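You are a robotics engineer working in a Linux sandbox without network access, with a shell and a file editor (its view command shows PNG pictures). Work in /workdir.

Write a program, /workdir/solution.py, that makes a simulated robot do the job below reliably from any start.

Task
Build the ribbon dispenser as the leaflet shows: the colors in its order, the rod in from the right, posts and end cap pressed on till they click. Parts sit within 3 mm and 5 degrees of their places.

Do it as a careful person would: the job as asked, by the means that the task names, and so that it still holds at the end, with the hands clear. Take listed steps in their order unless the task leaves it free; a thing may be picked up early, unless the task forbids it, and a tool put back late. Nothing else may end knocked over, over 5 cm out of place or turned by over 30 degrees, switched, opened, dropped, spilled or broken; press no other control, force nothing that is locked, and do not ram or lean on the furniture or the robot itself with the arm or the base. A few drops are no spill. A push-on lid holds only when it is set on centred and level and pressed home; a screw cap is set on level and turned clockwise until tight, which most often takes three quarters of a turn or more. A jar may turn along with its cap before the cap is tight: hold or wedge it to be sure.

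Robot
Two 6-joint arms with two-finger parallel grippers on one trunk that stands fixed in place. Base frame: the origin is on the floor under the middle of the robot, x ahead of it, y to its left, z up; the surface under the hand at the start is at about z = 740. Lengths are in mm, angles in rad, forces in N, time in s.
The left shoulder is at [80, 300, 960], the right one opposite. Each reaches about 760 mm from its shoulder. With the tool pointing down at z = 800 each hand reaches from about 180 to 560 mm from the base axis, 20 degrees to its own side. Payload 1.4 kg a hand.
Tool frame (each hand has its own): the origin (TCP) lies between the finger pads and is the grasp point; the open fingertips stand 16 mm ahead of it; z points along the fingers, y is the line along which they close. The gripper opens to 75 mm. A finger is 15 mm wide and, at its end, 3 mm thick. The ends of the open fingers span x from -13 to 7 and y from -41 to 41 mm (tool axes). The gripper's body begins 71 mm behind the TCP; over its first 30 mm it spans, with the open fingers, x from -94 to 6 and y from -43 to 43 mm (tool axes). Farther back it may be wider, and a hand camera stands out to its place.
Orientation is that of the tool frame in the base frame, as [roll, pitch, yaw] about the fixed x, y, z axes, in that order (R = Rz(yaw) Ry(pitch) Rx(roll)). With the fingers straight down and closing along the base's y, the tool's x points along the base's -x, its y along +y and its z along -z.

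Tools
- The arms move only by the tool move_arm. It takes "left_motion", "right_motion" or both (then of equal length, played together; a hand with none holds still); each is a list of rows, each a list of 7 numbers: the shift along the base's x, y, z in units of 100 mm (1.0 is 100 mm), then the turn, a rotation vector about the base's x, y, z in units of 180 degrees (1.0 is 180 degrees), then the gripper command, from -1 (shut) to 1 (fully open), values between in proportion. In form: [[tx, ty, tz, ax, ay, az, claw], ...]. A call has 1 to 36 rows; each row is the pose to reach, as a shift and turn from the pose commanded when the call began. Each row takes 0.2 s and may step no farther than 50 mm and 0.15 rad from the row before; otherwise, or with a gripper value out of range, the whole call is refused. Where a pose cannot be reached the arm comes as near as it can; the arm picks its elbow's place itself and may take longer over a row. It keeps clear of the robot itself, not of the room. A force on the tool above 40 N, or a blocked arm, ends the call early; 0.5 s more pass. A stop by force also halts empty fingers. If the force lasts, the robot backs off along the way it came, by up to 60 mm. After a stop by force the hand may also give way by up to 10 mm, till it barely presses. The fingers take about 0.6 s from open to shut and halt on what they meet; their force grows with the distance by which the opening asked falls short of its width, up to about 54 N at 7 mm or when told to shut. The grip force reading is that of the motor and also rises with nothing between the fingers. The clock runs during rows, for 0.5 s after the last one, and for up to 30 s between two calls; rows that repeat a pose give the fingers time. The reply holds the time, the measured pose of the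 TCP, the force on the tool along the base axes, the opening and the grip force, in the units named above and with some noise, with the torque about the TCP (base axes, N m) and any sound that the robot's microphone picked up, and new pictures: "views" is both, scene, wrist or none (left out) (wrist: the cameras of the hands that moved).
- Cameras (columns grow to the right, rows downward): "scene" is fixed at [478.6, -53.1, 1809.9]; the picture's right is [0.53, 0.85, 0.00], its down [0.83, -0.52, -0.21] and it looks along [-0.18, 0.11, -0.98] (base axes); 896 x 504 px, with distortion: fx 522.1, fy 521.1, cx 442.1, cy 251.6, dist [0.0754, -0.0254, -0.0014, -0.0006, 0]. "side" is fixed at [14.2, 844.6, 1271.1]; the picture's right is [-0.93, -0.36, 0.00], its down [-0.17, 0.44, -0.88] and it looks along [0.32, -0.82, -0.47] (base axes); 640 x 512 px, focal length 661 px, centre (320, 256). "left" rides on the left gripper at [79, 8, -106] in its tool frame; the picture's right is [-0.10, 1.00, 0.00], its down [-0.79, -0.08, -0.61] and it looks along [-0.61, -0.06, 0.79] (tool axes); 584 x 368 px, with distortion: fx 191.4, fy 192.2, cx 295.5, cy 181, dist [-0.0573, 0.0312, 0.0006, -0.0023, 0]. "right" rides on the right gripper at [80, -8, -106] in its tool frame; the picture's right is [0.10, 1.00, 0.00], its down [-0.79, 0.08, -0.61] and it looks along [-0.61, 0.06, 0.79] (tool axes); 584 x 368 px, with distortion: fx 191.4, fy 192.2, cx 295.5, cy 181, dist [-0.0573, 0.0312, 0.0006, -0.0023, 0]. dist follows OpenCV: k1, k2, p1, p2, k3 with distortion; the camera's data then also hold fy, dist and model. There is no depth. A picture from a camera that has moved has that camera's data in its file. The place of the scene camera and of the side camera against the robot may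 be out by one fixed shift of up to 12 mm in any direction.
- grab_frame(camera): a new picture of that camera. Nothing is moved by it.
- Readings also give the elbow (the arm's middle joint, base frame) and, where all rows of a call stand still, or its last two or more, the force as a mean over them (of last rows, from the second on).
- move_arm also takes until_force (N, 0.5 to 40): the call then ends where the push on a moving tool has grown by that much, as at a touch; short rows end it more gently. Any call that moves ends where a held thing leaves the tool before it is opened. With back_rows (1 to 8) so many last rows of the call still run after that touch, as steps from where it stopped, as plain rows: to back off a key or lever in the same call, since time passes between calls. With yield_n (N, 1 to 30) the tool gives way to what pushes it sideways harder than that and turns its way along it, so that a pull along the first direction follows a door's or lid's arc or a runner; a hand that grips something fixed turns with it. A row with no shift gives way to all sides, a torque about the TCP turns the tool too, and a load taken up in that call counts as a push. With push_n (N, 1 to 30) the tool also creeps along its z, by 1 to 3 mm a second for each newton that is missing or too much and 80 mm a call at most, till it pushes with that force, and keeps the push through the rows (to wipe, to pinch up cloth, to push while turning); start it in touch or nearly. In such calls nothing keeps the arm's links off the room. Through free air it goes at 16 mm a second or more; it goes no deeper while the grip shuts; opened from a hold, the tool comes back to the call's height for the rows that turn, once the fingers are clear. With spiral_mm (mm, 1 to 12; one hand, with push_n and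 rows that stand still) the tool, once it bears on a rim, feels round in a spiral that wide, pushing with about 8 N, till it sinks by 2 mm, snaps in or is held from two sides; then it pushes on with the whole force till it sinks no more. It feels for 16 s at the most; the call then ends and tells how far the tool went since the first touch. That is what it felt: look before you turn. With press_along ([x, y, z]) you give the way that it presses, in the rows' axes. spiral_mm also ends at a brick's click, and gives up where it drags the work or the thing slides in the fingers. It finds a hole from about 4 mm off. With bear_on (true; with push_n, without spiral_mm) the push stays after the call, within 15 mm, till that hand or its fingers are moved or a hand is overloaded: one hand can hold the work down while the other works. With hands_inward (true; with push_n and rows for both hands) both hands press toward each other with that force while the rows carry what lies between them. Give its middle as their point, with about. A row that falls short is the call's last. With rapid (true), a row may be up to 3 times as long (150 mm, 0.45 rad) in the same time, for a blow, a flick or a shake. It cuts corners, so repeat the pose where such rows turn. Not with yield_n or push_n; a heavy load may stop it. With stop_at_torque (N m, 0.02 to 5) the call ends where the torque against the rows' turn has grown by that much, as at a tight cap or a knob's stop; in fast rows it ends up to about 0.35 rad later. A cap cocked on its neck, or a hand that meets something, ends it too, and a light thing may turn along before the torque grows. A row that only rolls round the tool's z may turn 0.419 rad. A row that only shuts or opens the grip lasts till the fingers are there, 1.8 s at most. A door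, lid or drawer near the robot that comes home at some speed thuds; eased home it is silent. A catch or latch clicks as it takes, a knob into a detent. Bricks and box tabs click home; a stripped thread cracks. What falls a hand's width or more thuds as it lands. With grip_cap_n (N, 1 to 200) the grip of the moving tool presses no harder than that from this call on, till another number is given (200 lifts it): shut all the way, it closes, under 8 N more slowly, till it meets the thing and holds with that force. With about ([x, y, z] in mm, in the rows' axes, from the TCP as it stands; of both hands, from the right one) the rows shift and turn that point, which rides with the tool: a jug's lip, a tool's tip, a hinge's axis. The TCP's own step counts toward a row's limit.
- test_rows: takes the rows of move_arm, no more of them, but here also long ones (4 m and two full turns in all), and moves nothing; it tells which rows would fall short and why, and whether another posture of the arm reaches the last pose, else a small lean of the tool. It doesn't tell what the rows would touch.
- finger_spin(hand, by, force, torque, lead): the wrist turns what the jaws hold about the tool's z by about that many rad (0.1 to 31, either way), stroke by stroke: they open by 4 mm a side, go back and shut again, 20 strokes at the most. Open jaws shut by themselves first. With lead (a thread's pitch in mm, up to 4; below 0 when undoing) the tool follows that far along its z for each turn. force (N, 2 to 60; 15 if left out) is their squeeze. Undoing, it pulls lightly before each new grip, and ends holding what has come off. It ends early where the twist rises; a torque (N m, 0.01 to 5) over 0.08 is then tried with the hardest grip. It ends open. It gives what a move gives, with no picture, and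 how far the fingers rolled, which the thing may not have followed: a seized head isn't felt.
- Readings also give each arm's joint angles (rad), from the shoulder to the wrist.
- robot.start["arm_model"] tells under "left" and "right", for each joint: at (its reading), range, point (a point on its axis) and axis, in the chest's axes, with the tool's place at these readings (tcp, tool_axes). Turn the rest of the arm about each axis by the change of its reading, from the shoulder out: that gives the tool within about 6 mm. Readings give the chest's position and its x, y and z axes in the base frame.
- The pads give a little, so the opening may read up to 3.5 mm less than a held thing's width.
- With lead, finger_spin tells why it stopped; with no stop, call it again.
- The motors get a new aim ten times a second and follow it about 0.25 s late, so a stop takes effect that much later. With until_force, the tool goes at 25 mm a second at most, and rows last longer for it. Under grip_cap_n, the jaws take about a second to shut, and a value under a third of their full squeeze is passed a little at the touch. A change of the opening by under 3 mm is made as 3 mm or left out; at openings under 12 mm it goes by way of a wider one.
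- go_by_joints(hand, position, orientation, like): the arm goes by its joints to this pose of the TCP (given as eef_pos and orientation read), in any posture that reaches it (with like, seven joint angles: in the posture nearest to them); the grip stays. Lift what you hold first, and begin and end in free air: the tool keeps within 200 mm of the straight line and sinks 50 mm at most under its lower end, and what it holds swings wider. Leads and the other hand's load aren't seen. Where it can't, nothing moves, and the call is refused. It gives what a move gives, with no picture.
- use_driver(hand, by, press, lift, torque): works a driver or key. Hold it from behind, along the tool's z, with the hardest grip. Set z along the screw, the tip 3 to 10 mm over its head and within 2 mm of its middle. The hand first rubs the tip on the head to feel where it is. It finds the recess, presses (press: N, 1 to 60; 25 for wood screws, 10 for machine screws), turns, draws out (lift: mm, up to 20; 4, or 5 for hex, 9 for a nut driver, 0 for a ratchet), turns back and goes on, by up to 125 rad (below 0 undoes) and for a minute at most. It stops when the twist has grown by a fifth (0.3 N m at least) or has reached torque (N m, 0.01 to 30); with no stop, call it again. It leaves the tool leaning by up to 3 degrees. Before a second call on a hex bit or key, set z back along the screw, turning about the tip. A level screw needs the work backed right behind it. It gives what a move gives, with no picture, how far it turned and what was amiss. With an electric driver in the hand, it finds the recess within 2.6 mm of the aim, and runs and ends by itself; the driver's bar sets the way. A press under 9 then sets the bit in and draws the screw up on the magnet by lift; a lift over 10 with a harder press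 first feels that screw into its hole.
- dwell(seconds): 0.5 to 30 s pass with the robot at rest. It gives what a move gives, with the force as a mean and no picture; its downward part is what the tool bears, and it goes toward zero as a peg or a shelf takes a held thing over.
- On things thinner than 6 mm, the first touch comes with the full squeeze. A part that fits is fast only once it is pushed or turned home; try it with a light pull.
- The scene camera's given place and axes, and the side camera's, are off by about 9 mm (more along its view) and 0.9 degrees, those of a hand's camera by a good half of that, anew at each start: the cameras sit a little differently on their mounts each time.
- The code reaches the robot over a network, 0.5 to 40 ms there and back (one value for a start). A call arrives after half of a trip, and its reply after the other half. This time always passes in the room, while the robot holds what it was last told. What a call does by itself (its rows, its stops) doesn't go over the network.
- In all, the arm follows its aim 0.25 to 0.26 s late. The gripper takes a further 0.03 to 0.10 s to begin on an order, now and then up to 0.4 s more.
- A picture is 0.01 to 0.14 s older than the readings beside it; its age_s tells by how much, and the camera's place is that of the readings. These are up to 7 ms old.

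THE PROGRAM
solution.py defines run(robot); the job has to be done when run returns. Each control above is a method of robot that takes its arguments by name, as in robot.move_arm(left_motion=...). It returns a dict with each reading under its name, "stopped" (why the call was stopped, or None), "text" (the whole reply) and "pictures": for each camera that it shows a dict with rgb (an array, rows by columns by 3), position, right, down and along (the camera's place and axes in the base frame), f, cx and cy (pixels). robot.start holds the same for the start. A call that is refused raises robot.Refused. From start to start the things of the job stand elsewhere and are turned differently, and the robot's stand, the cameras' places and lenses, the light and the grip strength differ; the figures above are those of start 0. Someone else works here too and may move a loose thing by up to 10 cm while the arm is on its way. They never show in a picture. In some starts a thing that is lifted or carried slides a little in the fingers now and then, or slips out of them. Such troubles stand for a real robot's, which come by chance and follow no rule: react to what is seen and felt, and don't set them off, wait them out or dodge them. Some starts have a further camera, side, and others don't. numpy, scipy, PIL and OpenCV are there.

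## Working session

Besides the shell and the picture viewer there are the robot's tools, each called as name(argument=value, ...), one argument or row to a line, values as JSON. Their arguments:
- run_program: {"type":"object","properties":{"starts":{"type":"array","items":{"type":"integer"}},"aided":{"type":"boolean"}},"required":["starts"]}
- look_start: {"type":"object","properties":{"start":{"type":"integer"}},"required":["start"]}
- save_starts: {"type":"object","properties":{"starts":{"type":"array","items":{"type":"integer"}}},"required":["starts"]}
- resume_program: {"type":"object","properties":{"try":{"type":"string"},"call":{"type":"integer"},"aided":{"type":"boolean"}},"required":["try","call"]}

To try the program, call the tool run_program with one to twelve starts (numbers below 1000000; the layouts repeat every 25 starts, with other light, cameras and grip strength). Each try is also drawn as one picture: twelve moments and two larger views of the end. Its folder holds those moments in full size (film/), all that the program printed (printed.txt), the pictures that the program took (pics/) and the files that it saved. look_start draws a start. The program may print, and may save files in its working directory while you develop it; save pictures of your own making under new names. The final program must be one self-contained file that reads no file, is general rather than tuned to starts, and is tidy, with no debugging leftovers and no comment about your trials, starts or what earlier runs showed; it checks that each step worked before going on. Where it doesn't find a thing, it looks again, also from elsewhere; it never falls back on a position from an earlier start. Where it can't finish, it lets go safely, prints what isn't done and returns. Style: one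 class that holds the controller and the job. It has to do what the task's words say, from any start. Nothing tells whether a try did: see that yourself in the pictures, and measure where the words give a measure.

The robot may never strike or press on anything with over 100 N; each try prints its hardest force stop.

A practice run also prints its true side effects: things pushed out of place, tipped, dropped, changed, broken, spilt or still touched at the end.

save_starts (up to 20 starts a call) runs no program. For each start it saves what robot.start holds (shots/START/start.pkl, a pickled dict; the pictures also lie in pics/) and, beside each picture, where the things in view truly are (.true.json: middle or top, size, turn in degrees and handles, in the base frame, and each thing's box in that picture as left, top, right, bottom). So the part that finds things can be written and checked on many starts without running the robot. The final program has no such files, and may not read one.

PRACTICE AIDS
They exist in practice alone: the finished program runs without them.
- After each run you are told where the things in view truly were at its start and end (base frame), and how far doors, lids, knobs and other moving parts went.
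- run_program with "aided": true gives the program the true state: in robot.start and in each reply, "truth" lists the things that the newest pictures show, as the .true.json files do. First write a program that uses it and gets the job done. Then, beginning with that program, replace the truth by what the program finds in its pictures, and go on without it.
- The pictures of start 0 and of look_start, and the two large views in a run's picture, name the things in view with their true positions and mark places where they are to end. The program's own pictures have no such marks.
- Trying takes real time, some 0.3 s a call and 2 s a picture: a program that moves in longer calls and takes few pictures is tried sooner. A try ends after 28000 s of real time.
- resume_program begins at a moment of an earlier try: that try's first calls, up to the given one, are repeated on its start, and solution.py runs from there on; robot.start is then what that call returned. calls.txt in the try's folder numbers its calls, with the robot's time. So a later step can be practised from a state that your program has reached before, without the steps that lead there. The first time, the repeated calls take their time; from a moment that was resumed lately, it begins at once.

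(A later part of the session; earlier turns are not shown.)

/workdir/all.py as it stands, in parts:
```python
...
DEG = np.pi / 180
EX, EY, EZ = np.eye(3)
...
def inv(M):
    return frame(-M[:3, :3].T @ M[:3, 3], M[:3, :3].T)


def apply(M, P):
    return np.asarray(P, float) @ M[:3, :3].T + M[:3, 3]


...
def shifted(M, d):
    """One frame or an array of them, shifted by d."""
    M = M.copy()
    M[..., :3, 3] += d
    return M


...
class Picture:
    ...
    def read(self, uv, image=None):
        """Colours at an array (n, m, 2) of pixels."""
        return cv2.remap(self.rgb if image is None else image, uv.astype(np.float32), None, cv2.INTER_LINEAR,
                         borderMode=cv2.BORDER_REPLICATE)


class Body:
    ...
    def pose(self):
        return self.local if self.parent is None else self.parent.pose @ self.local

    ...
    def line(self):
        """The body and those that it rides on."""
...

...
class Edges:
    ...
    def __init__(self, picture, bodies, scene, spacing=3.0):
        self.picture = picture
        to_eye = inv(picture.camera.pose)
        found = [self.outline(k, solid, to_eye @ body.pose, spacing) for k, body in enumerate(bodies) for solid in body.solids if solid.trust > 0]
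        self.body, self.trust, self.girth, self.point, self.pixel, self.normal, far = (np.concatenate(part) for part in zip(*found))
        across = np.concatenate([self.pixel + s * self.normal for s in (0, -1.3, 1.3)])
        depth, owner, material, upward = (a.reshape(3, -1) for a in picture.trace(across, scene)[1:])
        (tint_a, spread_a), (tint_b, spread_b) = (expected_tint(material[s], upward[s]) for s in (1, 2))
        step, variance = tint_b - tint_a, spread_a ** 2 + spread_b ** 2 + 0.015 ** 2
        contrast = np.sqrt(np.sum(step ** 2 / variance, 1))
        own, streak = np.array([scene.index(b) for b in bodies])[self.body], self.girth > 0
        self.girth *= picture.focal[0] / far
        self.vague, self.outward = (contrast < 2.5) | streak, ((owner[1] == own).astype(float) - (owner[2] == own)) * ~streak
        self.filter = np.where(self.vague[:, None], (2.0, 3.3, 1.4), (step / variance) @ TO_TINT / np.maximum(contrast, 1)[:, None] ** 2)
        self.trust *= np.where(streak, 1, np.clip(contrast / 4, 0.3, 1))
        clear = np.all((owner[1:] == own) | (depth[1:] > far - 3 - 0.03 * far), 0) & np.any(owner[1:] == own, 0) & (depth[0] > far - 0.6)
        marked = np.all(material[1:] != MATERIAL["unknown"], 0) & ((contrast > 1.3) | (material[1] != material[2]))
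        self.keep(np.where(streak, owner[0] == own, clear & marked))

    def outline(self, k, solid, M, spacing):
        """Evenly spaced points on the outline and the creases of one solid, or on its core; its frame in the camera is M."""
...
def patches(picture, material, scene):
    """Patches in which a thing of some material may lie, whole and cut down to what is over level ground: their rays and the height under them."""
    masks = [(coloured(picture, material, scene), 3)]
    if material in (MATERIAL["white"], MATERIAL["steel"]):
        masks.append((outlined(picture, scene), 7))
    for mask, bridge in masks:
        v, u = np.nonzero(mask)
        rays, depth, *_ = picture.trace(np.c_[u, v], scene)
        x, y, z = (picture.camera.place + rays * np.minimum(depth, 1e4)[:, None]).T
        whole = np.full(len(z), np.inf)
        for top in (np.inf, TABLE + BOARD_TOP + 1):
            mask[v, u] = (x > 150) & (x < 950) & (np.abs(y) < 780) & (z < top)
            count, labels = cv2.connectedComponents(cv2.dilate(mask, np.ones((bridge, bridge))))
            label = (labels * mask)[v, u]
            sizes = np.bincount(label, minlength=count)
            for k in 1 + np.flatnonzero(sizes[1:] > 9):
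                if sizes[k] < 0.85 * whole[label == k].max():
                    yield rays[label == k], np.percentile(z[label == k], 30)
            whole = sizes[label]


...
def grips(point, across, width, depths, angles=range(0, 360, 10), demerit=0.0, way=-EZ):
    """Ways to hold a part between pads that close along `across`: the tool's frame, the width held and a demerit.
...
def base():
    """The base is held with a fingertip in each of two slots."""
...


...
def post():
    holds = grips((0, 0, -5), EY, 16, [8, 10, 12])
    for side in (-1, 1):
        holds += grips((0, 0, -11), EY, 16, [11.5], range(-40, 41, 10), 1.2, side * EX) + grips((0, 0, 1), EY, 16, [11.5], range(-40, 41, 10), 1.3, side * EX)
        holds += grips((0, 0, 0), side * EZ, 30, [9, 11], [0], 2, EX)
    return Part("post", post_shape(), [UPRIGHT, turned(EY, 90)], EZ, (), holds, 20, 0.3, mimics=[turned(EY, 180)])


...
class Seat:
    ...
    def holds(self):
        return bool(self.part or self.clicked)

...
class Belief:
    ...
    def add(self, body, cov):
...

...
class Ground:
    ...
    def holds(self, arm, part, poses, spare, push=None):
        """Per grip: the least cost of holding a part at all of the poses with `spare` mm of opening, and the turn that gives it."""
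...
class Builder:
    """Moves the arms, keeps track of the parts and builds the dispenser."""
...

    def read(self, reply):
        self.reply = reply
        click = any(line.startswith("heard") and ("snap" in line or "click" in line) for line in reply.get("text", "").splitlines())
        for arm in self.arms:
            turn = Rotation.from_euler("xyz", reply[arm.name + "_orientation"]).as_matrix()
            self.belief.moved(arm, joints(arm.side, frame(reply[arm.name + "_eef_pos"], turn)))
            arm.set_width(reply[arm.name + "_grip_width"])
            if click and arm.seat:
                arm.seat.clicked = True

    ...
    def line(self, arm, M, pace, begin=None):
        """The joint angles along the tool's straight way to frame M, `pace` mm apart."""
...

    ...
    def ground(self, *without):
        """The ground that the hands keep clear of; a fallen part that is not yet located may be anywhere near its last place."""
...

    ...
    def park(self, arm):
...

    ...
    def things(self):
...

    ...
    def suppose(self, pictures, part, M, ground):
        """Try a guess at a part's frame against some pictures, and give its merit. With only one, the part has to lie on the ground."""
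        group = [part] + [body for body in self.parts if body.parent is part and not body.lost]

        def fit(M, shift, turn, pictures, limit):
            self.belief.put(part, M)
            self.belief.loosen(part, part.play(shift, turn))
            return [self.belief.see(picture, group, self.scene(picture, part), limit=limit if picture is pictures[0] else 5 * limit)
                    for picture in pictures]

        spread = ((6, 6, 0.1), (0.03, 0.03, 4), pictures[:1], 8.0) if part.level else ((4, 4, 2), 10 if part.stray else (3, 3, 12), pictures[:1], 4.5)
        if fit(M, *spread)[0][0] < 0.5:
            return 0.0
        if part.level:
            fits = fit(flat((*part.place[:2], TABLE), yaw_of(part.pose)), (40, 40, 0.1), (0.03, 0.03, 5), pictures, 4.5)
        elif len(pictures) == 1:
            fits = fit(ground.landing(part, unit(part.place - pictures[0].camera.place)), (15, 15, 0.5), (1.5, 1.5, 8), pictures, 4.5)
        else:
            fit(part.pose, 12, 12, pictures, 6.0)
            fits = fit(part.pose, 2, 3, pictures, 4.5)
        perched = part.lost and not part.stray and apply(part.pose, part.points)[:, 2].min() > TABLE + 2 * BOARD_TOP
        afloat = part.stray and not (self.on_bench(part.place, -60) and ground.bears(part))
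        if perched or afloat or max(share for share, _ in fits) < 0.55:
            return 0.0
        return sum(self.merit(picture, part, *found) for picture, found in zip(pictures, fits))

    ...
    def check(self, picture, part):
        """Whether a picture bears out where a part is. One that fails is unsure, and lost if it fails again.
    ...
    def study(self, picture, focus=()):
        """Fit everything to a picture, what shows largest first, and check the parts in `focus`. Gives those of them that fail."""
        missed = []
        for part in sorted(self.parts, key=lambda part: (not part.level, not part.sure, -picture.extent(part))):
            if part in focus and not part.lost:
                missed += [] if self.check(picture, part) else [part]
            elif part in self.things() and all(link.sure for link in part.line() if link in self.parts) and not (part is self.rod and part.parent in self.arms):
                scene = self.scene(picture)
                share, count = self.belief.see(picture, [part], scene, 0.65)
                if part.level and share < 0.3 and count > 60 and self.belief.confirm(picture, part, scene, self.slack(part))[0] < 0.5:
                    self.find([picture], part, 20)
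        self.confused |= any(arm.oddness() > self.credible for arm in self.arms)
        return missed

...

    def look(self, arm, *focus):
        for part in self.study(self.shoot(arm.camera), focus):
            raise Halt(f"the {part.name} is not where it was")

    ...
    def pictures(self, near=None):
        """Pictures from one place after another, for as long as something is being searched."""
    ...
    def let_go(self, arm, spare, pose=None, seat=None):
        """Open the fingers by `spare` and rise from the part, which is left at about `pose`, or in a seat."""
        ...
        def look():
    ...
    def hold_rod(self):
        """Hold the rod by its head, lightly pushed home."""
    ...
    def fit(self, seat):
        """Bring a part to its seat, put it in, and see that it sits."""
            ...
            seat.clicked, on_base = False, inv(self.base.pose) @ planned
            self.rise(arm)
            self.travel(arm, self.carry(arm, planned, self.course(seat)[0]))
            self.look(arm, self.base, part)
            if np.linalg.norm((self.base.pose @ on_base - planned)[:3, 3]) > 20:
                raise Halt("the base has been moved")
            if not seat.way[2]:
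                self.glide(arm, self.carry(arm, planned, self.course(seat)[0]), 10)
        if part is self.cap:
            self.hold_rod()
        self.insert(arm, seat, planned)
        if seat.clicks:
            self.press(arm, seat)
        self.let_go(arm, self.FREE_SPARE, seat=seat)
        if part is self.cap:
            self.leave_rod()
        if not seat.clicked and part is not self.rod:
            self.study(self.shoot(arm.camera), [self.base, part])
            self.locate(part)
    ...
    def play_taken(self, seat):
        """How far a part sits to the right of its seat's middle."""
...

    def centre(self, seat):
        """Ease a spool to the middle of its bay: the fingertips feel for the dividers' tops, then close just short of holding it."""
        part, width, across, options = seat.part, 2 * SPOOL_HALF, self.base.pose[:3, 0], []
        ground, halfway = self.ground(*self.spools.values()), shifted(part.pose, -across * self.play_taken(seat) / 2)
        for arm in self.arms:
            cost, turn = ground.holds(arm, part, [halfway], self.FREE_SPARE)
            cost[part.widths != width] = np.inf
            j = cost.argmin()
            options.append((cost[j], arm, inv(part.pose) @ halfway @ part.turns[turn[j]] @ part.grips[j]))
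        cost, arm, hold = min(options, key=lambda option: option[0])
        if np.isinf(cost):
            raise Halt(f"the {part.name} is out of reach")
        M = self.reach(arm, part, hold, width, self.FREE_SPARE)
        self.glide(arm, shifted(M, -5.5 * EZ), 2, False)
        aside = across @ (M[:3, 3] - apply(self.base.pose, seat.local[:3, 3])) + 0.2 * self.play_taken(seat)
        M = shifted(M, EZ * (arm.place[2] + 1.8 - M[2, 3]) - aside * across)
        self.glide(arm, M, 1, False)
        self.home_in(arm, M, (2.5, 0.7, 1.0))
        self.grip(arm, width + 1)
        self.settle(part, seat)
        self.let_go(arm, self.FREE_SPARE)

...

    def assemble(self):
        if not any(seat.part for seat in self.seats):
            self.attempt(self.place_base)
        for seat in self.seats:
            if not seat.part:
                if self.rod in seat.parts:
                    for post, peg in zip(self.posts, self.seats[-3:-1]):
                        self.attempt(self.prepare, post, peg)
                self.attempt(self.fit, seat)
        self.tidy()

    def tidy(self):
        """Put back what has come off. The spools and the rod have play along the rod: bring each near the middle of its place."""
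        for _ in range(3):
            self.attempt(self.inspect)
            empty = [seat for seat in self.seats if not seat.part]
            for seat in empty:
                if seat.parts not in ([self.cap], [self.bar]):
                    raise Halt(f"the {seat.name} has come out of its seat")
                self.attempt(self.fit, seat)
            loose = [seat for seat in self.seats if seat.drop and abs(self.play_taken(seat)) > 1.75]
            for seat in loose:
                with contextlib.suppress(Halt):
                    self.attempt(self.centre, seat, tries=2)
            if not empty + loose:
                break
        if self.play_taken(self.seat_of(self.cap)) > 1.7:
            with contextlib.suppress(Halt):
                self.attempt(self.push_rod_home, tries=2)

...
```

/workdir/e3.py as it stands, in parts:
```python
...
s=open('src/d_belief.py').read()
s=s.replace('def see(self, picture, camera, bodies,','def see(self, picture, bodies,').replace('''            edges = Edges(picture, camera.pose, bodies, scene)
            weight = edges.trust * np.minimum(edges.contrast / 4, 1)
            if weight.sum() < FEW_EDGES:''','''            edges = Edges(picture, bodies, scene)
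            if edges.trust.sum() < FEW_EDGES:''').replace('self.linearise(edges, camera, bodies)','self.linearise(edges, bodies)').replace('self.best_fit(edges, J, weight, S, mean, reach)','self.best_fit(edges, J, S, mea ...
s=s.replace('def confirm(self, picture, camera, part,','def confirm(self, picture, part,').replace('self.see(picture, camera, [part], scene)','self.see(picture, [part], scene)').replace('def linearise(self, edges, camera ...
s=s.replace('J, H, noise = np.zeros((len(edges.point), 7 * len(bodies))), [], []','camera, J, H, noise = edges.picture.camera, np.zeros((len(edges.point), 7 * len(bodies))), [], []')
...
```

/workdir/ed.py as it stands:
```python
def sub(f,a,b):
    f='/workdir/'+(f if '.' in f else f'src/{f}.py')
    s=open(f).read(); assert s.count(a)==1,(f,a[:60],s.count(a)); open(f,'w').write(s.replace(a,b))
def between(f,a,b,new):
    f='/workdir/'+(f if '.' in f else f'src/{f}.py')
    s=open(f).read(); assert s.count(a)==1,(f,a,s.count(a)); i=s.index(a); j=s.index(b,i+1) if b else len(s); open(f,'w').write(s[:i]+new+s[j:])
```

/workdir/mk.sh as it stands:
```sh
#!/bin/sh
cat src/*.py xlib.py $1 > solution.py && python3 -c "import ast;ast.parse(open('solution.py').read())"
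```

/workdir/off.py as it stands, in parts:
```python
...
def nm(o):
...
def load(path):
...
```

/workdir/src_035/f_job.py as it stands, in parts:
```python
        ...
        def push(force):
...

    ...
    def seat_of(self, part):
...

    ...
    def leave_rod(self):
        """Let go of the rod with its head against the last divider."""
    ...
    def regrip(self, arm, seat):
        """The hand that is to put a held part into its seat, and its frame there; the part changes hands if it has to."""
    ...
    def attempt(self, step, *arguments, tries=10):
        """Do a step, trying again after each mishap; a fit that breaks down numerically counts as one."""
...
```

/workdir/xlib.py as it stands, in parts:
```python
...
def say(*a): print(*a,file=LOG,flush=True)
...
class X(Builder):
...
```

View /workdir/tmp/a.png

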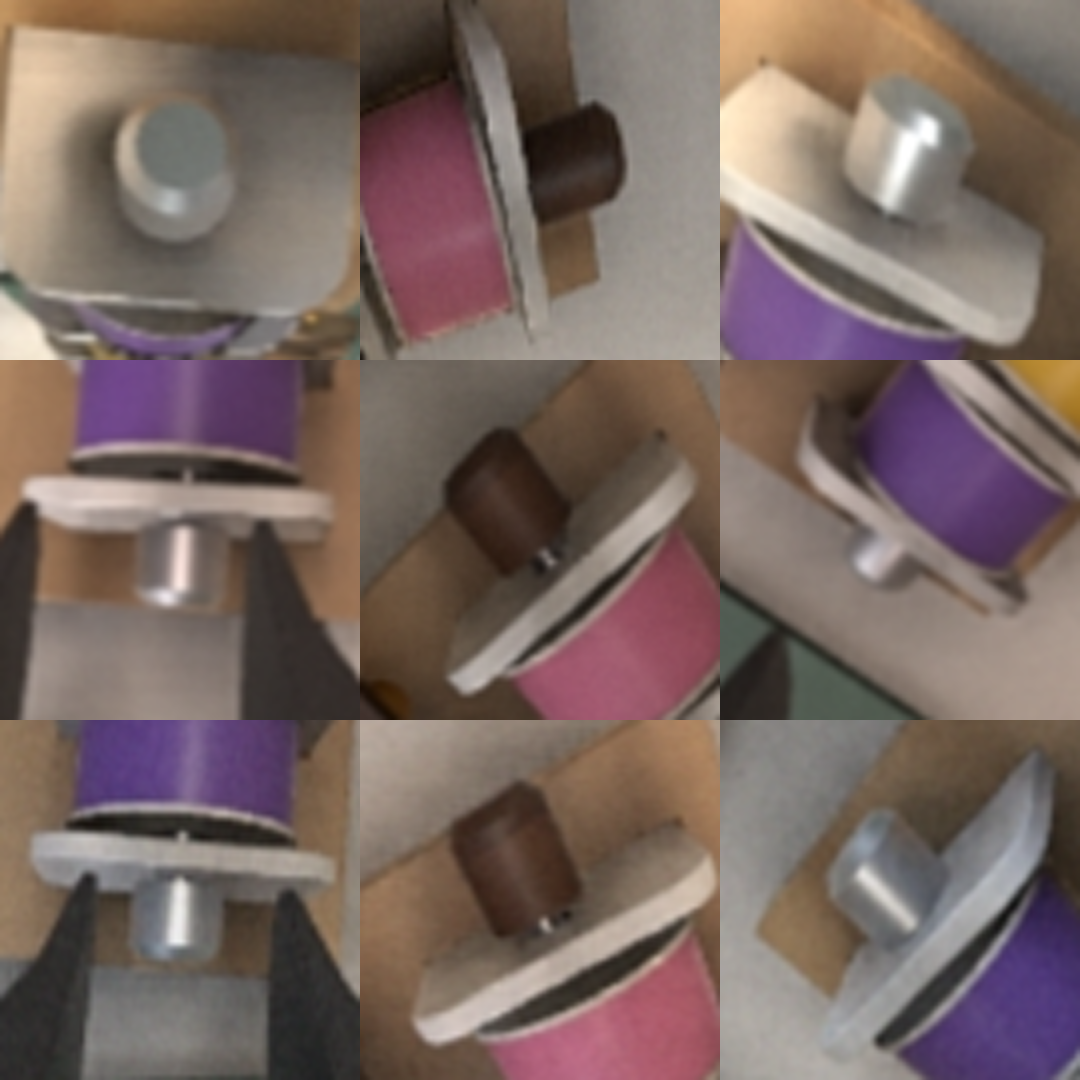

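```bash
cd /workdir && for s in 48 49 50 51 52 53 54 55 56 57; do echo "== $s"; awk '/fit end cap/{f=1} f' runs/036_start$s/log.txt | grep -A12 "take right rod" | grep -v "^    v\|vantage\|park\|off " | cut -c1-100 | sed 's/^[0-9]* [0-9]*s //' | grep "take\|('r'" | grep -v "('l'" | head -3;  awk '/press left end cap/{f=1} f' runs/036_start$s/log.txt | grep "^       \[('r'" | head -2 | cut -c1-70; done; awk '/push_rod_home/{f=1} f' runs/036_start48/log.txt | head -9 | cut -c1-120
```

```text
== 48
take right rod <104 0 6|yaw 0 lean -40 side 0> 22.0 13
       [('r', [415.6, -64.5, 801.8], [0.4, -1.0, 1.2], [-0.05, 0.03, 0.0])]
take right rod <104 0 6|yaw 0 lean -40 side 0> 22.0 13
       [('r', [414.5, -63.2, 802.0], [-0.3, -2.3, 0.7], [-0.08, -0.02,
       [('r', [414.1, -63.6, 801.7], [-0.4, -1.9, 0.0], [-0.04, 0.01, 
== 49
take right rod <103 -1 7|yaw 0 lean -29 side 10> 22.0 13
       [('r', [417.8, -92.5, 802.0], [-0.2, -1.3, 0.1], [-0.09, -0.02, -0.01])]
       [('r', [417.9, -91.0, 801.9], [-0.4, -1.3, 0.1], [-0.08, 0.03, 
       [('r', [417.7, -91.5, 801.6], [-0.2, -1.3, 0.8], [-0.07, -0.04,
== 50
take right rod <104 0 6|yaw 0 lean -40 side 0> 22.0 13
       [('r', [404.2, -95.9, 799.9], [1.5, -1.9, 0.2], [-0.06, 0.01, -0.09])]
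       [('r', [403.2, -94.8, 800.7], [0.0, -2.6, -0.9], [-0.09, 0.02, 
       [('r', [403.0, -95.4, 800.3], [0.7, -1.5, 1.0], [-0.04, 0.04, 0
== 51
take right rod <104 -2 6|yaw 0 lean -40 side 20> 22.0 13
       [('r', [487.5, -102.3, 800.0], [0.3, -0.2, -0.5], [-0.03, 0.03, -0.04])]
       [('r', [486.6, -101.3, 800.0], [0.7, 0.0, 0.6], [-0.11, 0.02, -
       [('r', [487.1, -101.9, 799.6], [-0.2, 0.2, 0.4], [-0.09, 0.01, 
== 52
take right rod <104 1 6|yaw 0 lean -40 side -10> 22.0 13
       [('r', [416.0, -109.6, 800.1], [-0.2, 0.0, 0.5], [-0.07, -0.01, -0.04])]
       [('r', [415.5, -107.8, 800.6], [0.3, -2.0, -0.3], [-0.03, -0.01
       [('r', [415.3, -108.2, 800.2], [-0.4, -0.9, 0.8], [-0.05, 0.02,
== 53
take right rod <103 0 7|yaw 0 lean -29 side 0> 22.0 13
       [('r', [410.2, -89.7, 801.8], [0.1, -1.8, 0.8], [-0.08, 0.02, -0.03])]
       [('r', [410.1, -88.0, 801.9], [-1.0, -3.3, 1.8], [-0.05, -0.02,
       [('r', [410.3, -88.3, 801.9], [-0.6, -1.9, 1.4], [-0.06, 0.01, 
== 54
take right rod <106 0 4|yaw -180 lean 59 side -10> 22.0 13
       [('r', [396.1, 6.3, 801.0], [0.4, -1.1, -0.7], [-0.09, 0.0, -0.08])]
       [('r', [396.1, 8.0, 801.7], [0.5, -1.2, -0.3], [-0.13, 0.0, -0.
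       [('r', [396.1, 7.3, 800.9], [1.3, -0.7, -0.8], [-0.01, 0.04, -0
== 55
take right rod <105 -1 5|yaw 0 lean -49 side 10> 22.0 13
       [('r', [407.6, -85.0, 800.7], [-0.3, 0.0, -0.7], [-0.05, 0.0, -0.02])]
       [('r', [406.7, -83.9, 800.5], [-0.3, -0.2, -0.3], [-0.02, -0.02
       [('r', [407.4, -84.7, 800.7], [0.5, 0.8, 0.1], [0.0, 0.03, 0.0]
== 56
take right rod <105 0 5|yaw -180 lean 50 side 0> 22.0 13
       [('r', [396.7, -34.6, 800.0], [-0.7, -3.1, -0.4], [-0.11, 0.02, -0.03])]
       [('r', [396.5, -33.5, 800.2], [0.4, -2.7, 1.2], [-0.05, 0.02, -
       [('r', [396.5, -34.0, 799.9], [-0.4, -2.4, 2.3], [-0.08, -0.03,
== 57
take right rod <104 -1 6|yaw 0 lean -40 side 10> 22.0 13
       [('r', [404.8, -76.1, 800.9], [0.6, -1.7, -0.3], [-0.07, -0.05, -0.01])]
       [('r', [404.8, -74.5, 801.5], [0.2, -2.5, -0.2], [-0.05, -0.04,
       [('r', [404.8, -74.9, 801.2], [0.8, -0.6, 0.0], [-0.04, 0.03, -
440 855s push_rod_home
440 855s take right rod <104 0 6|yaw 0 lean -40 side 0> 22.0 13
    v104 r [rod] base8 rod 9 purp9 yell8 gree7 rod5 rod6 pink8 bar9 post8 divi9 divi8 divi9 divi9 divi6 
    shut 20.5 50.8
       [('r', [414.2, -67.0, 800.1], [-0.6, -2.1, -0.5], [-0.1, 0.05, 0.03])]
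       [('r', [414.0, -66.1, 800.7], [-0.2, -0.9, -0.9], [-0.12, 0.0, 0.05])]
       [('r', [413.8, -66.9, 799.2], [-0.5, -0.4, 1.4], [-0.12, -0.03, 0.01])]
451 880s park left
451 880s park right
```

```bash
cd /workdir && python3 - <<'E'
from ed import *
between('e_control' if False else 'f_job','    def leave_rod(self):','    def regrip(','''    def leave_rod(self):
        """Push the rod on until its head is felt to bear on the last divider, and let go of it there."""
        arm = self.right
        way = self.base.pose[:3, :3] @ arm.seat.way
        for force in (4, 6, 8):
            self.push({arm: force * way})
            if -way @ self.reply["right_contact_force"] > 3.5:
                break
        self.push({arm: 2.5 * way})
        self.let_go(arm, self.FREE_SPARE, seat=arm.seat)

''')
E
grep -n -A14 "def leave_rod" src/f_job.py; cat > x12.py <<'E'


def show(s,tag):
    T=s.robot.grab_frame(camera='scene').get('truth') or []
    b=[t for t in T if t['name']=='dispenser base']
    if not b: return
    c,a=np.array(b[0]['centre']),b[0]['yaw']*DEG
    say('TRUE',tag,c,[(t['name'][:7],round(float((np.array(t['centre'])-c)@(np.cos(a),np.sin(a),0)),1),t['tilt']) for t in T if np.linalg.norm(np.array(t['centre'])-c)<125 and ('divi' in t['name'] or 'rod' in t['name'])])
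def asm(s):
    show(s,'before')
    s.attempt(s.fit,s.seat_of(s.cap));s.park(s.left);s.park(s.right);show(s,'cap')
    s.attempt(s.push_rod_home);s.park(s.right);show(s,'again')
X.assemble=asm
E
./mk.sh x12.py; for s in 56 51 48; do grep -n "fit end cap" runs/036_start$s/log.txt; done; ls runs/036_start56/state02*; echo /workdir/runs/036_start56/state$(printf %04d $(grep "fit end cap" runs/036_start56/log.txt | cut -d' ' -f1)).pkl > resume.txt; cat resume.txt
```

```text
93:    def leave_rod(self):
94-        """Push the rod on until its head is felt to bear on the last divider, and let go of it there."""
95-        arm = self.right
96-        way = self.base.pose[:3, :3] @ arm.seat.way
97-        for force in (4, 6, 8):
98-            self.push({arm: force * way})
99-            if -way @ self.reply["right_contact_force"] > 3.5:
100-                break
101-        self.push({arm: 2.5 * way})
102-        self.let_go(arm, self.FREE_SPARE, seat=arm.seat)
103-
104-    def regrip(self, arm, seat):
105-        """The hand that is to put a held part into its seat, and its frame there; the part changes hands if it has to."""
106-        part = arm.held
107-        self.rise(arm)
245:243 401s fit end cap
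384:    misfit end cap [ 1.7 -0.5 -0.4] [-0.  -0.   0.1] doubt [0.8 0.6 0.7 0.  0.9 0.9]
398:    misfit end cap [ 1.7 -0.5 -0.4] [-0.  -0.   0.1] doubt [0.8 0.6 0.7 0.  0.9 0.9]
270:267 467s fit end cap
435:    misfit end cap [ 0.7 -0.7 -0.4] [ 0.  -0.1 -0.2] doubt [0.8 0.6 0.8 0.  1.  0.9]
449:    misfit end cap [ 0.7 -0.7 -0.4] [ 0.  -0.1 -0.2] doubt [0.8 0.6 0.8 0.  1.  0.9]
308:300 547s fit end cap
441:    misfit end cap [ 1.9  1.  -0.1] [ 0.  -0.3 -0.1] doubt [0.7 0.5 0.6 0.  0.8 0.8]
455:    misfit end cap [ 1.9  1.  -0.1] [ 0.  -0.3 -0.1] doubt [0.7 0.5 0.6 0.  0.8 0.8]
runs/036_start56/state0203.pkl
runs/036_start56/state0216.pkl
runs/036_start56/state0243.pkl
runs/036_start56/state0289.pkl
/workdir/runs/036_start56/state0243.pkl
```

```bash
cd /workdir && echo /workdir/runs/036_start56/state0243.pkl > resume.txt; sed -n 240,246p runs/036_start56/calls.txt | cut -c1-120
```

```text
240 396.9 s move_arm
241 398.2 s move_arm
242 399.1 s move_arm
243 400.9 s move_arm
244 408.2 s move_arm
245 408.2 s grab_frame
246 410.3 s move_arm
```

resume_program(
  try="036_start56",
  call=243,
  aided=true,
)

```text
start 56: the program ran to its end; ended at 526 s after 61 calls; force stops 0; side effects: none; picture: runs/037_start56/film.png
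truly, at the start (base frame, mm): dispenser base middle [361.0, 76.0, 758.0], turned 156.0 degrees; white divider middle [320.0, 447.0, 779.0], turned -85.0 degrees; white divider middle [323.0, 401.0, 779.0], turned -85.0 degrees; white divider middle [327.0, 355.0, 779.0], turned -85.0 degrees; white divider middle [331.0, 309.0, 779.0], turned -85.0 degrees; white divider middle [335.0, 264.0, 779.0], turned -85.0 degrees; pink ribbon spool middle [445.0, 333.0, 776.0], turned 5.0 degrees; green ribbon spool middle [451.0, 269.0, 776.0], turned 5.0 degrees; yellow ribbon spool middle [435.0, 460.0, 776.0], turned 5.0 degrees; purple ribbon spool middle [440.0, 397.0, 776.0], turned 5.0 degrees; spool rod middle [466.0, -189.0, 764.0], turned -173.0 degrees; dark guide bar middle [401.0, -196.0, 760.0], turned -83.0 degrees; rod end cap middle [335.0, -279.0, 759.0], turned 7.0 degrees; brass guide post middle [264.0, -160.0, 748.0], turned -178.0 degrees; brass guide post middle [342.0, -161.0, 756.0], turned 28.0 degrees; spool board middle [382.0, 360.0, 750.0], turned -85.0 degrees
truly, at the end (base frame, mm): dispenser base middle [384.0, 70.0, 758.0], turned -95.0 degrees; white divider middle [398.0, -14.0, 785.0], turned -95.0 degrees; white divider middle [400.0, 26.0, 785.0], turned -95.0 degrees; white divider middle [404.0, 68.0, 785.0], turned -95.0 degrees; white divider middle [407.0, 110.0, 785.0], turned -95.0 degrees; white divider middle [410.0, 151.0, 785.0], turned -95.0 degrees; pink ribbon spool middle [408.0, 132.0, 794.0], turned -4.0 degrees; green ribbon spool middle [406.0, 88.0, 794.0], turned -5.0 degrees; yellow ribbon spool middle [402.0, 49.0, 794.0], turned -5.0 degrees; purple ribbon spool middle [399.0, 8.0, 794.0], turned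 -5.0 degrees; spool rod middle [404.0, 69.0, 794.0], turned 176.0 degrees; dark guide bar middle [401.0, -196.0, 760.0], turned -83.0 degrees; rod end cap middle [411.0, 170.0, 794.0], turned 176.0 degrees; brass guide post middle [284.0, -90.0, 763.0], turned -164.0 degrees; brass guide post middle [323.0, -156.0, 763.0], turned 147.0 degrees; spool board middle [382.0, 360.0, 750.0], turned -85.0 degrees
Not done: post, post, bar
```

```bash
cd /workdir && grep "TRUE\|^       \[('r'" runs/037_start56/log.txt | cut -c1-250
```

```text
TRUE before [384.  70. 758.] [('white d', 82.5, 4), ('white d', 40.4, 4), ('white d', 0.3, 0), ('white d', -42.8, 4), ('white d', -85.0, 4), ('spool r', -0.7, 90)]
       [('r', [397.1, -34.4, 799.6], [0.3, -2.4, 0.5], [-0.06, 0.0, -0.02])]
       [('r', [396.3, -33.0, 799.4], [-0.2, -3.7, -0.7], [-0.09, 0.01, -0.03])]
       [('r', [396.4, -33.2, 799.3], [-0.2, -2.5, -0.1], [-0.03, 0.05, -0.04])]
TRUE cap [384.  70. 758.] [('white d', 82.5, 3), ('white d', 42.4, 0), ('white d', 0.2, 0), ('white d', -41.9, 0), ('white d', -83.0, 0), ('spool r', 0.3, 90), ('rod end', -101.0, 90)]
       [('r', [396.5, -34.4, 799.7], [-0.6, -1.2, 0.1], [-0.07, -0.02, 0.0])]
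       [('r', [396.5, -33.9, 799.7], [-0.3, -2.5, 0.5], [-0.05, 0.01, -0.04])]
       [('r', [396.5, -32.6, 800.0], [-0.8, -4.3, -0.4], [-0.12, -0.03, -0.04])]
       [('r', [396.5, -33.5, 799.4], [-0.9, -2.4, 0.2], [-0.1, 0.01, 0.0])]
TRUE again [384.  70. 758.] [('white d', 82.5, 4), ('white d', 42.4, 0), ('white d', 0.2, 0), ('white d', -41.9, 0), ('white d', -83.0, 2), ('spool r', -0.7, 90), ('rod end', -102.0, 90)]
```

```bash
cd /workdir && python3 - <<'E'
from ed import *
between('f_job','    def leave_rod(self):','    def regrip(','''    def leave_rod(self, force):
        """Push the rod's head toward the last divider and let go of it there. Too much force would leave that divider leaning."""
        arm = self.right
        for share in (1, 0.35):
            self.push({arm: share * force * self.base.pose[:3, :3] @ arm.seat.way})
        self.let_go(arm, self.FREE_SPARE, seat=arm.seat)

''')
sub('f_job','''        if part is self.cap:
            self.leave_rod()''','''        if part is self.cap:
            self.leave_rod(4.5)''')
sub('f_job','''        self.hold_rod()
        self.leave_rod()''','''        self.hold_rod()
        self.leave_rod(6.5)''')
sub('f_job','self.seat_of(self.cap)) > 1.7','self.seat_of(self.cap)) > 1.3')
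E
for s in 51 56 48; do echo == $s; awk '/ inspect/{f=1} f' runs/036_start$s/log.txt | grep -v "vantage\|park\|^    v\|misfit [drepb]" | cut -c1-100 | head -32; done
```

```text
== 51
395 705s inspect
401 732s centre pink spool
    centre 30.8 [487.7  63.9 831. ] [-1.1, -0.1, -0.5]
412 754s centre green spool
HALT the green spool is out of reach
412 754s centre green spool
HALT the green spool is out of reach
412 754s inspect
417 766s centre green spool
HALT the green spool is out of reach
417 766s centre green spool
HALT the green spool is out of reach
417 766s inspect
423 785s centre green spool
HALT the green spool is out of reach
423 785s centre green spool
HALT the green spool is out of reach
    misfit green spool [-1.8  1.  -0.6] [-0.  -1.   1.2] doubt [0.3 0.2 0.3 0.  0.5 0.4]
    misfit yellow spool [ 0.2  1.  -0.1] [-0.  -0.6  0.2] doubt [0.4 0.2 0.3 0.  0.6 0.5]
    misfit green spool [-1.8  1.  -0.6] [-0.  -1.   1.2] doubt [0.3 0.2 0.3 0.  0.5 0.4]
    misfit yellow spool [ 0.2  1.  -0.1] [-0.  -0.6  0.2] doubt [0.4 0.2 0.3 0.  0.6 0.5]
END 14 104 pictures, cpu 89 odd [13, 29]
== 56
345 585s inspect
352 612s centre yellow spool
    centre 31.5 [403.4  45.4 831.1] [0.1, 0.8, 0.1]
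364 635s centre purple spool
    centre 31.5 [402.6   2.8 830.6] [-1.3, 1.5, 0.6]
372 644s inspect
377 657s centre pink spool
    centre 31.1 [410.8 129.  831.4] [-0.7, 0.3, 0.6]
386 675s centre yellow spool
    centre 31.1 [402.5  45.5 830.2] [0.4, -0.6, 0.9]
396 688s inspect
    misfit green spool [ 0.1  0.2 -0.4] [-0.  -1.1 -0.4] doubt [0.3 0.2 0.3 0.  0.5 0.5]
    misfit yellow spool [ 0.1 -0.5 -0.1] [ 0.  -0.2 -1.3] doubt [0.3 0.2 0.3 0.  0.5 0.5]
    misfit green spool [ 0.1  0.2 -0.4] [-0.  -1.1 -0.4] doubt [0.3 0.2 0.3 0.  0.5 0.5]
    misfit yellow spool [ 0.1 -0.5 -0.1] [ 0.  -0.2 -1.3] doubt [0.3 0.2 0.3 0.  0.5 0.5]
END 14 89 pictures, cpu 76 odd [35, 26]
== 48
398 748s inspect
405 777s centre pink spool
    centre 31.1 [410.3  99.9 830.8] [-0.6, 1.1, -0.3]
414 795s centre green spool
    centre 31.1 [413.4  57.6 831.9] [-0.6, 0.8, 1.0]
422 805s centre purple spool
    centre 30.6 [413.2 -26.7 830.6] [-0.7, 0.3, 0.8]
432 824s inspect
440 855s push_rod_home
440 855s take right rod <104 0 6|yaw 0 lean -40 side 0> 22.0 13
    shut 20.5 50.8
       [('r', [414.2, -67.0, 800.1], [-0.6, -2.1, -0.5], [-0.1, 0.05, 0.03])]
       [('r', [414.0, -66.1, 800.7], [-0.2, -0.9, -0.9], [-0.12, 0.0, 0.05])]
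       [('r', [413.8, -66.9, 799.2], [-0.5, -0.4, 1.4], [-0.12, -0.03, 0.01])]
    misfit green spool [-1.3  0.8 -0.1] [-0.  -0.1 -0.2] doubt [0.3 0.2 0.2 0.  0.4 0.4]
    misfit yellow spool [-0.2 -0.  -0.3] [ 0.   0.7 -0.4] doubt [0.3 0.2 0.2 0.  0.4 0.4]
    misfit green spool [-1.3  0.8 -0.1] [-0.  -0.1 -0.2] doubt [0.3 0.2 0.2 0.  0.4 0.4]
    misfit yellow spool [-0.2 -0.  -0.3] [ 0.   0.7 -0.4] doubt [0.3 0.2 0.2 0.  0.4 0.4]
END 14 104 pictures, cpu 113 odd [20, 23]
```

```bash
cd /workdir && ls runs/036_start51/state04*; python3 - <<'E'
from off import *
x=load('runs/036_start51/state0412.pkl')
seat=[s for s in x.seats if s.name=='green spool'][0];part=seat.part
g=x.ground(*x.spools.values())
for s in x.seats[:9]: print(s.name,apply(inv(x.base.pose),s.part.place)-s.local[:3,3],apply(s.part.pose,s.part.points)[:,2].max())
for dz in(0,.5,1,2,4):
  for arm in x.arms:
    c,t=g.holds(arm,part,[shifted(part.pose,dz*EZ)],9);c[part.widths!=30]=np.inf
    print(dz,arm.name,c.min().round(1),nm(part.pose@part.turns[t[c.argmin()]]@part.grips[c.argmin()]))
E
```

```text
runs/036_start51/state0401.pkl
runs/036_start51/state0412.pkl
runs/036_start51/state0417.pkl
runs/036_start51/state0423.pkl
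divider [-0.11 -0.17 -0.59] 815.6660620817867
divider [-0.06 -0.23 -0.53] 815.6356567217802
divider [-0.02 -0.37 -0.48] 815.664564993307
divider [ 0.36 -0.31 -0.46] 815.6570337687646
divider [ 0.42 -0.08 -0.28] 815.8713052275866
pink spool [ 0. -0.  0.] 822.0699551594973
green spool [-2.06  0.82 -0.49] 821.6874913516439
yellow spool [-0.34  1.18  0.1 ] 822.2528797446739
purple spool [-1.44  0.28 -0.37] 821.7454701899455
0 left inf <499 24 819|yaw -179 lean 60 side 0>
0 right inf <499 24 819|yaw -179 lean 60 side 0>
0.5 left 1.9 <485 24 832|yaw 0 lean 19 side 0>
0.5 right 2.7 <480 24 832|yaw 0 lean 19 side 0>
1 left 1.5 <485 24 832|yaw 0 lean 19 side 0>
1 right 2.3 <480 24 832|yaw 0 lean 19 side 0>
2 left 1.0 <480 24 832|yaw 0 lean 19 side 0>
2 right 1.5 <480 24 832|yaw 0 lean 19 side 0>
4 left 1.0 <476 23 831|yaw 0 lean 19 side 0>
4 right 1.3 <476 23 831|yaw 0 lean 19 side 0>
```

```bash
cd /workdir && python3 - <<'E'
from ed import *
sub('f_job','shifted(part.pose, -across * self.play_taken(seat) / 2)','shifted(part.pose, 1.2 * EZ - across * self.play_taken(seat) / 2)')
sub('f_job','shifted(M, -5.5 * EZ), 2','shifted(M, -6 * EZ), 2')
E
for a in "55 bar" "57 divider"; do set -- $a; n=$(grep -n "HALT the $2 jams" runs/036_start$1/log.txt | head -1 | cut -d: -f1); sed -n "$((n-12)),$((n+18))p" runs/036_start$1/log.txt | grep -v "vantage\| park " | sed 's/  */ /g' | cut -c1-110; echo; done
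```

```text
334 552s take right bar <0 0 8|yaw 180 lean 0 side 0> 18 16
 v74 r [bar] rod 9 base8 bar8 post8 
 shut 17.1 51.1
 v75 find1 base False [392. 18.2 740. ] z [0.0, -0.0, 1.0] x [-0.04, -1.0, -0.0] 4.9s [0] [317]
 v75 r [base,bar] base4 base4 spoo9 purp7 yell7 gree7 pink7 bar8 bar8 divi8 divi8 divi9 divi9 divi6 
341 564s insert right bar <344 20 798|yaw 87 lean 0 side 0>
 off 28.0 [-4.4 -3. 0. ] F [ 0.1 -0.4 -0.3]
 v76 r [base,bar] base6 base6 spoo9 purp6 yell7 gree7 pink8 bar7 bar8 post10 divi8 divi7 divi8 divi8 divi4 
 off 14.2 [-0.2 -4.3 0. ] F [ 0.7 0.8 -0.8]
 off 16.5 [ 1.6 -2. 0. ] F [-0.2 1.6 1.8]
 off 7.3 [ 0.4 -0.2 0. ] F [-1.1 -1.2 0.7]
 off 6.9 [0.4 0.2 0. ] F [-1. 0.3 3. ]
HALT the bar jams short of its seat
350 580s fit bar
 v77 r [base,bar] base8 spoo8 purp7 yell8 gree7 pink7 bar8 divi8 divi8 divi8 divi9 divi5 
353 583s insert right bar <344 19 797|yaw 87 lean 4 side 0>
 off 22.9 [1.1 0.6 0. ] F [ 0.6 1.6 -1.7]
 v78 r [base,bar] base8 spoo8 purp7 yell7 gree7 pink7 bar8 bar8 divi8 divi8 divi8 divi9 divi5 
 v79 r [base,bar] base8 spoo9 purp7 yell8 gree7 pink7 bar8 divi8 divi7 divi8 divi8 divi5 
 off 14.2 [0.6 1.4 0. ] F [-0.9 -0.1 -0.1]
 off 14.8 [-0.4 2.1 0. ] F [-0.9 -1.3 -0.6]
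 off 5.2 [0.1 0.6 0. ] F [0. 0.5 0.2]
 off 2.3 [0.1 0.1 0. ] F [-0.9 0.7 0.9]
 v80 r [base,bar] base9 spoo8 purp7 yell8 gree7 pink7 bar7 bar7 divi8 divi8 divi7 divi9 divi6 
 misfit bar [0.1 0.1 0.1] [-0. -0.1 -0.1] doubt [0.3 0.2 0.4 0.5 0.3 0.1]
364 594s inspect
 v81 l [base,divi,divi,divi,divi,divi,pink,gree,yell,purp,rod,end ,post,post,bar] base8 rod 9 spoo9 pink8 pink

 plan -> (left <0 -1 20|yaw 90 lean 10 side 0> 6 <406 -15 805|yaw -1 lean 9 side 0> None) 0.0s
121 198s take left divider <0 -1 20|yaw 90 lean 10 side 0> 6 16
 v33 l [divi] spoo9 base8 rod 9 purp8 yell9 pink8 gree7 divi9 divi9 divi8 divi8 divi7 rod6 
 shut 5.2 55.9
 v34 l [base,divi] base8 rod 9 spoo9 rod7 divi8 divi8 bar7 divi8 divi8 divi6 
129 213s insert left divider <406 -15 805|yaw -1 lean 9 side 0>
 off 38.4 [ 1.2 -1.7 0. ] F [0. 0.8 0. ]
 v35 l [base,divi] base8 base8 rod 9 spoo8 rod7 divi7 divi7 divi8 bar7 divi7 divi6 
 off 16.3 [ 1.1 -0.9 0. ] F [-1.2 -0.2 0.3]
 off 15.1 [ 0.8 -1.3 0. ] F [-0.7 1.5 -0.1]
 off 5.3 [ 0.5 -0.1 0. ] F [-0.2 -0.4 -0.4]
 off 3.0 [ 0.3 -0.3 0. ] F [-1. -1.2 3.7]
HALT the divider jams short of its seat
138 223s fit divider
 v36 l [base,divi] base8 rod 9 spoo9 rod7 divi6 divi6 bar7 divi8 divi8 divi6 
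142 226s insert left divider <405 -15 804|yaw -1 lean 10 side 0>
 off 34.3 [-0.7 -1.6 0. ] F [ 0.8 -1.5 0.2]
 v37 l [base,divi] base8 rod 9 spoo9 rod7 divi6 divi6 divi8 bar7 divi8 divi6 
 v38 r [base,divi] base8 spoo9 rod 9 gree5 pink4 purp5 yell7 divi7 divi7 rod8 divi7 bar9 divi7 divi6 
 v39 l [base,divi] base8 rod 9 spoo9 rod8 divi6 divi6 divi8 bar7 divi8 divi6 
 v40 r [base,divi] base8 base8 spoo9 rod 9 gree6 pink4 purp5 yell8 divi7 divi8 rod8 divi7 bar9 divi7 divi6 
 off 16.2 [0.3 0.8 0. ] F [-0.8 0.7 0. ]
 off 5.5 [0. 0.5 0. ] F [-0.8 1.3 -0.2]
 off -0.1 [-0.3 0.2 0. ] F [-0.1 -0.9 2.3]
 v41 l [base,divi] base8 rod 9 spoo9 rod7 bar7 divi7 divi7 divi8 divi8 divi6 gree8 
 misfit divider [ 0.2 -0. -0. ] [-0. -0.2 -0.1] doubt [0.2 0.3 0.3 0.5 0.4 0.3]
155 248s fit divider
155 248s prepare divider divider
 plan -> (left <0 -3 20|yaw 90 lean 20 side 0> 6 <403 -57 805|yaw -1 lean 19 side 0> None) 0.0s
```

```bash
cd /workdir && cat > head.txt <<'E'
"""Builds the ribbon dispenser that the leaflet shows.

The steps: turn the base to face the robot; stand five dividers in its slots; lay the spools between them in the leaflet's
order of colours; slide the rod in from the right; press the end cap on from the left; press on both posts; lay the bar over them.

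The arms are soft and their readings are some millimetres and degrees off. So shapes of the parts are fitted to the edges in
each picture, and one filter keeps track of the parts, the cameras and the arms' faults. Each step is checked by sight, by the
fingers' opening, by feel or by the click, and is done again if it has failed. `Builder` holds the controller and the job.

Lengths are in mm, forces in N and angles in rad, unless a name or a note says degrees. A frame is a 4 x 4 matrix.
"""
E
cat > tail.txt <<'E'


def run(robot):
    Builder(robot).run()
E
cat > final.sh <<'E'
#!/bin/sh
cat head.txt src/*.py tail.txt > ${1:-solution.py} && python3 -c "import ast;ast.parse(open('${1:-solution.py}').read())"
E
chmod +x final.sh; ./final.sh tmp/final.py; python3 -m pyflakes tmp/final.py 2>&1 | head; awk 'length>145{print FILENAME": "FNR": "length}' src/*.py; python3 - <<'E'
import ast,re,collections
s=open('/workdir/tmp/final.py').read();t=ast.parse(s)
words=collections.Counter(re.findall(r'[A-Za-z_]\w*',s))
names=set()
for n in ast.walk(t):
    if isinstance(n,(ast.FunctionDef,ast.ClassDef)): names.add(n.name)
    if isinstance(n,ast.Name) and isinstance(n.ctx,ast.Store): names.add(n.id)
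    if isinstance(n,ast.Attribute) and isinstance(n.ctx,ast.Store): names.add(n.attr)
    if isinstance(n,ast.arg): names.add(n.arg)
print('used once:',[n for n in names if words[n]<2])
for f in ast.walk(t):
    if isinstance(f,ast.FunctionDef):
        st={n.id for n in ast.walk(f) if isinstance(n,ast.Name) and isinstance(n.ctx,ast.Store)}|{a.arg for a in f.args.args}
        ld={n.id for n in ast.walk(f) if isinstance(n,ast.Name) and isinstance(n.ctx,ast.Load)}
        if st-ld-{'_','self'}: print('unused in',f.name,st-ld-{'_','self'})
attrs={n.attr for n in ast.walk(t) if isinstance(n,ast.Attribute) and isinstance(n.ctx,ast.Store)}-{n.attr for n in ast.walk(t) if isinstance(n,ast.Attribute) and isinstance(n.ctx,ast.Load)}
print('attrs never read',attrs)
print([ (f.name,f.end_lineno-f.lineno) for f in ast.walk(t) if isinstance(f,ast.FunctionDef) and f.end_lineno-f.lineno>38])
print('no doc:',[f.name for f in ast.walk(t) if isinstance(f,ast.FunctionDef) and not ast.get_docstring(f) and f.end_lineno-f.lineno>7 and f.name!='__init__'])
E
```

```text
python3.13: No module named pyflakes
src/c_view.py: 140: 146
src/c_wfind.py: 65: 147
src/c_wparts.py: 115: 158
src/e_control.py: 260: 150
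src/e_control.py: 341: 160
used once: []
attrs never read set()
[('plan', 45), ('insert', 58)]
no doc: ['rod_board_shape', 'divider', 'read', 'assemble', 'look']
```

```bash
cd /workdir && python3 - <<'E'
from ed import *
sub('c_view','''        found = [self.outline(k, solid, to_eye @ body.pose, spacing) for k, body in enumerate(bodies) for solid in body.solids if solid.trust > 0]
''','''        found = [self.outline(k, solid, to_eye @ body.pose, spacing)
                 for k, body in enumerate(bodies) for solid in body.solids if solid.trust > 0]
''')
sub('c_wfind','''    """Patches in which a thing of some material may lie, whole and cut down to what is over level ground: their rays and the height under them."""
''','''    """Patches in which a thing of some material may lie, whole and cut down to what is over level ground.

    Gives each one's rays and the height under it.
    """
''')
sub('c_wparts','''        holds += grips((0, 0, -11), EY, 16, [11.5], range(-40, 41, 10), 1.2, side * EX) + grips((0, 0, 1), EY, 16, [11.5], range(-40, 41, 10), 1.3, side * EX)
''','''        for z, demerit in ((-11, 1.2), (1, 1.3)):
            holds += grips((0, 0, z), EY, 16, [11.5], range(-40, 41, 10), demerit, side * EX)
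''')
sub('e_control','''        spread = ((6, 6, 0.1), (0.03, 0.03, 4), pictures[:1], 8.0) if part.level else ((4, 4, 2), 10 if part.stray else (3, 3, 12), pictures[:1], 4.5)
        if fit(M, *spread)[0][0] < 0.5:
''','''        spread = ((6, 6, 0.1), (0.03, 0.03, 4)) if part.level else ((4, 4, 2), 10 if part.stray else (3, 3, 12))
        if fit(M, *spread, pictures[:1], 8.0 if part.level else 4.5)[0][0] < 0.5:
''')
sub('e_control','''            if part in focus and not part.lost:
                missed += [] if self.check(picture, part) else [part]
            elif part in self.things() and all(link.sure for link in part.line() if link in self.parts) and not (part is self.rod and part.parent in self.arms):
''','''            known = part in self.things() and all(link.sure for link in part.line() if link in self.parts)
            if part in focus and not part.lost:
                missed += [] if self.check(picture, part) else [part]
            elif known and not (part is self.rod and part.parent in self.arms):
''')
sub('e_control','''    def read(self, reply):
''','''    def read(self, reply):
        """Take in a reply: the arms' readings, and the click of a part that is being put into its seat."""
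''')
sub('e_control','''    def look(self, arm, *focus):
''','''    def look(self, arm, *focus):
        """Study a new picture of a hand's camera; the parts in `focus` have to be where they are believed to be."""
''')
sub('f_job','''    def assemble(self):
''','''    def assemble(self):
        """Fill the seats in their order. The posts are stood up before the rod is taken, or they might roll away."""
''')
E
./mk.sh && ./final.sh tmp/final.py && cp -r src src_038 && rm -rf runs/00* runs/01* runs/02[0-4]* && du -sh runs
```

```text
15G	runs
```

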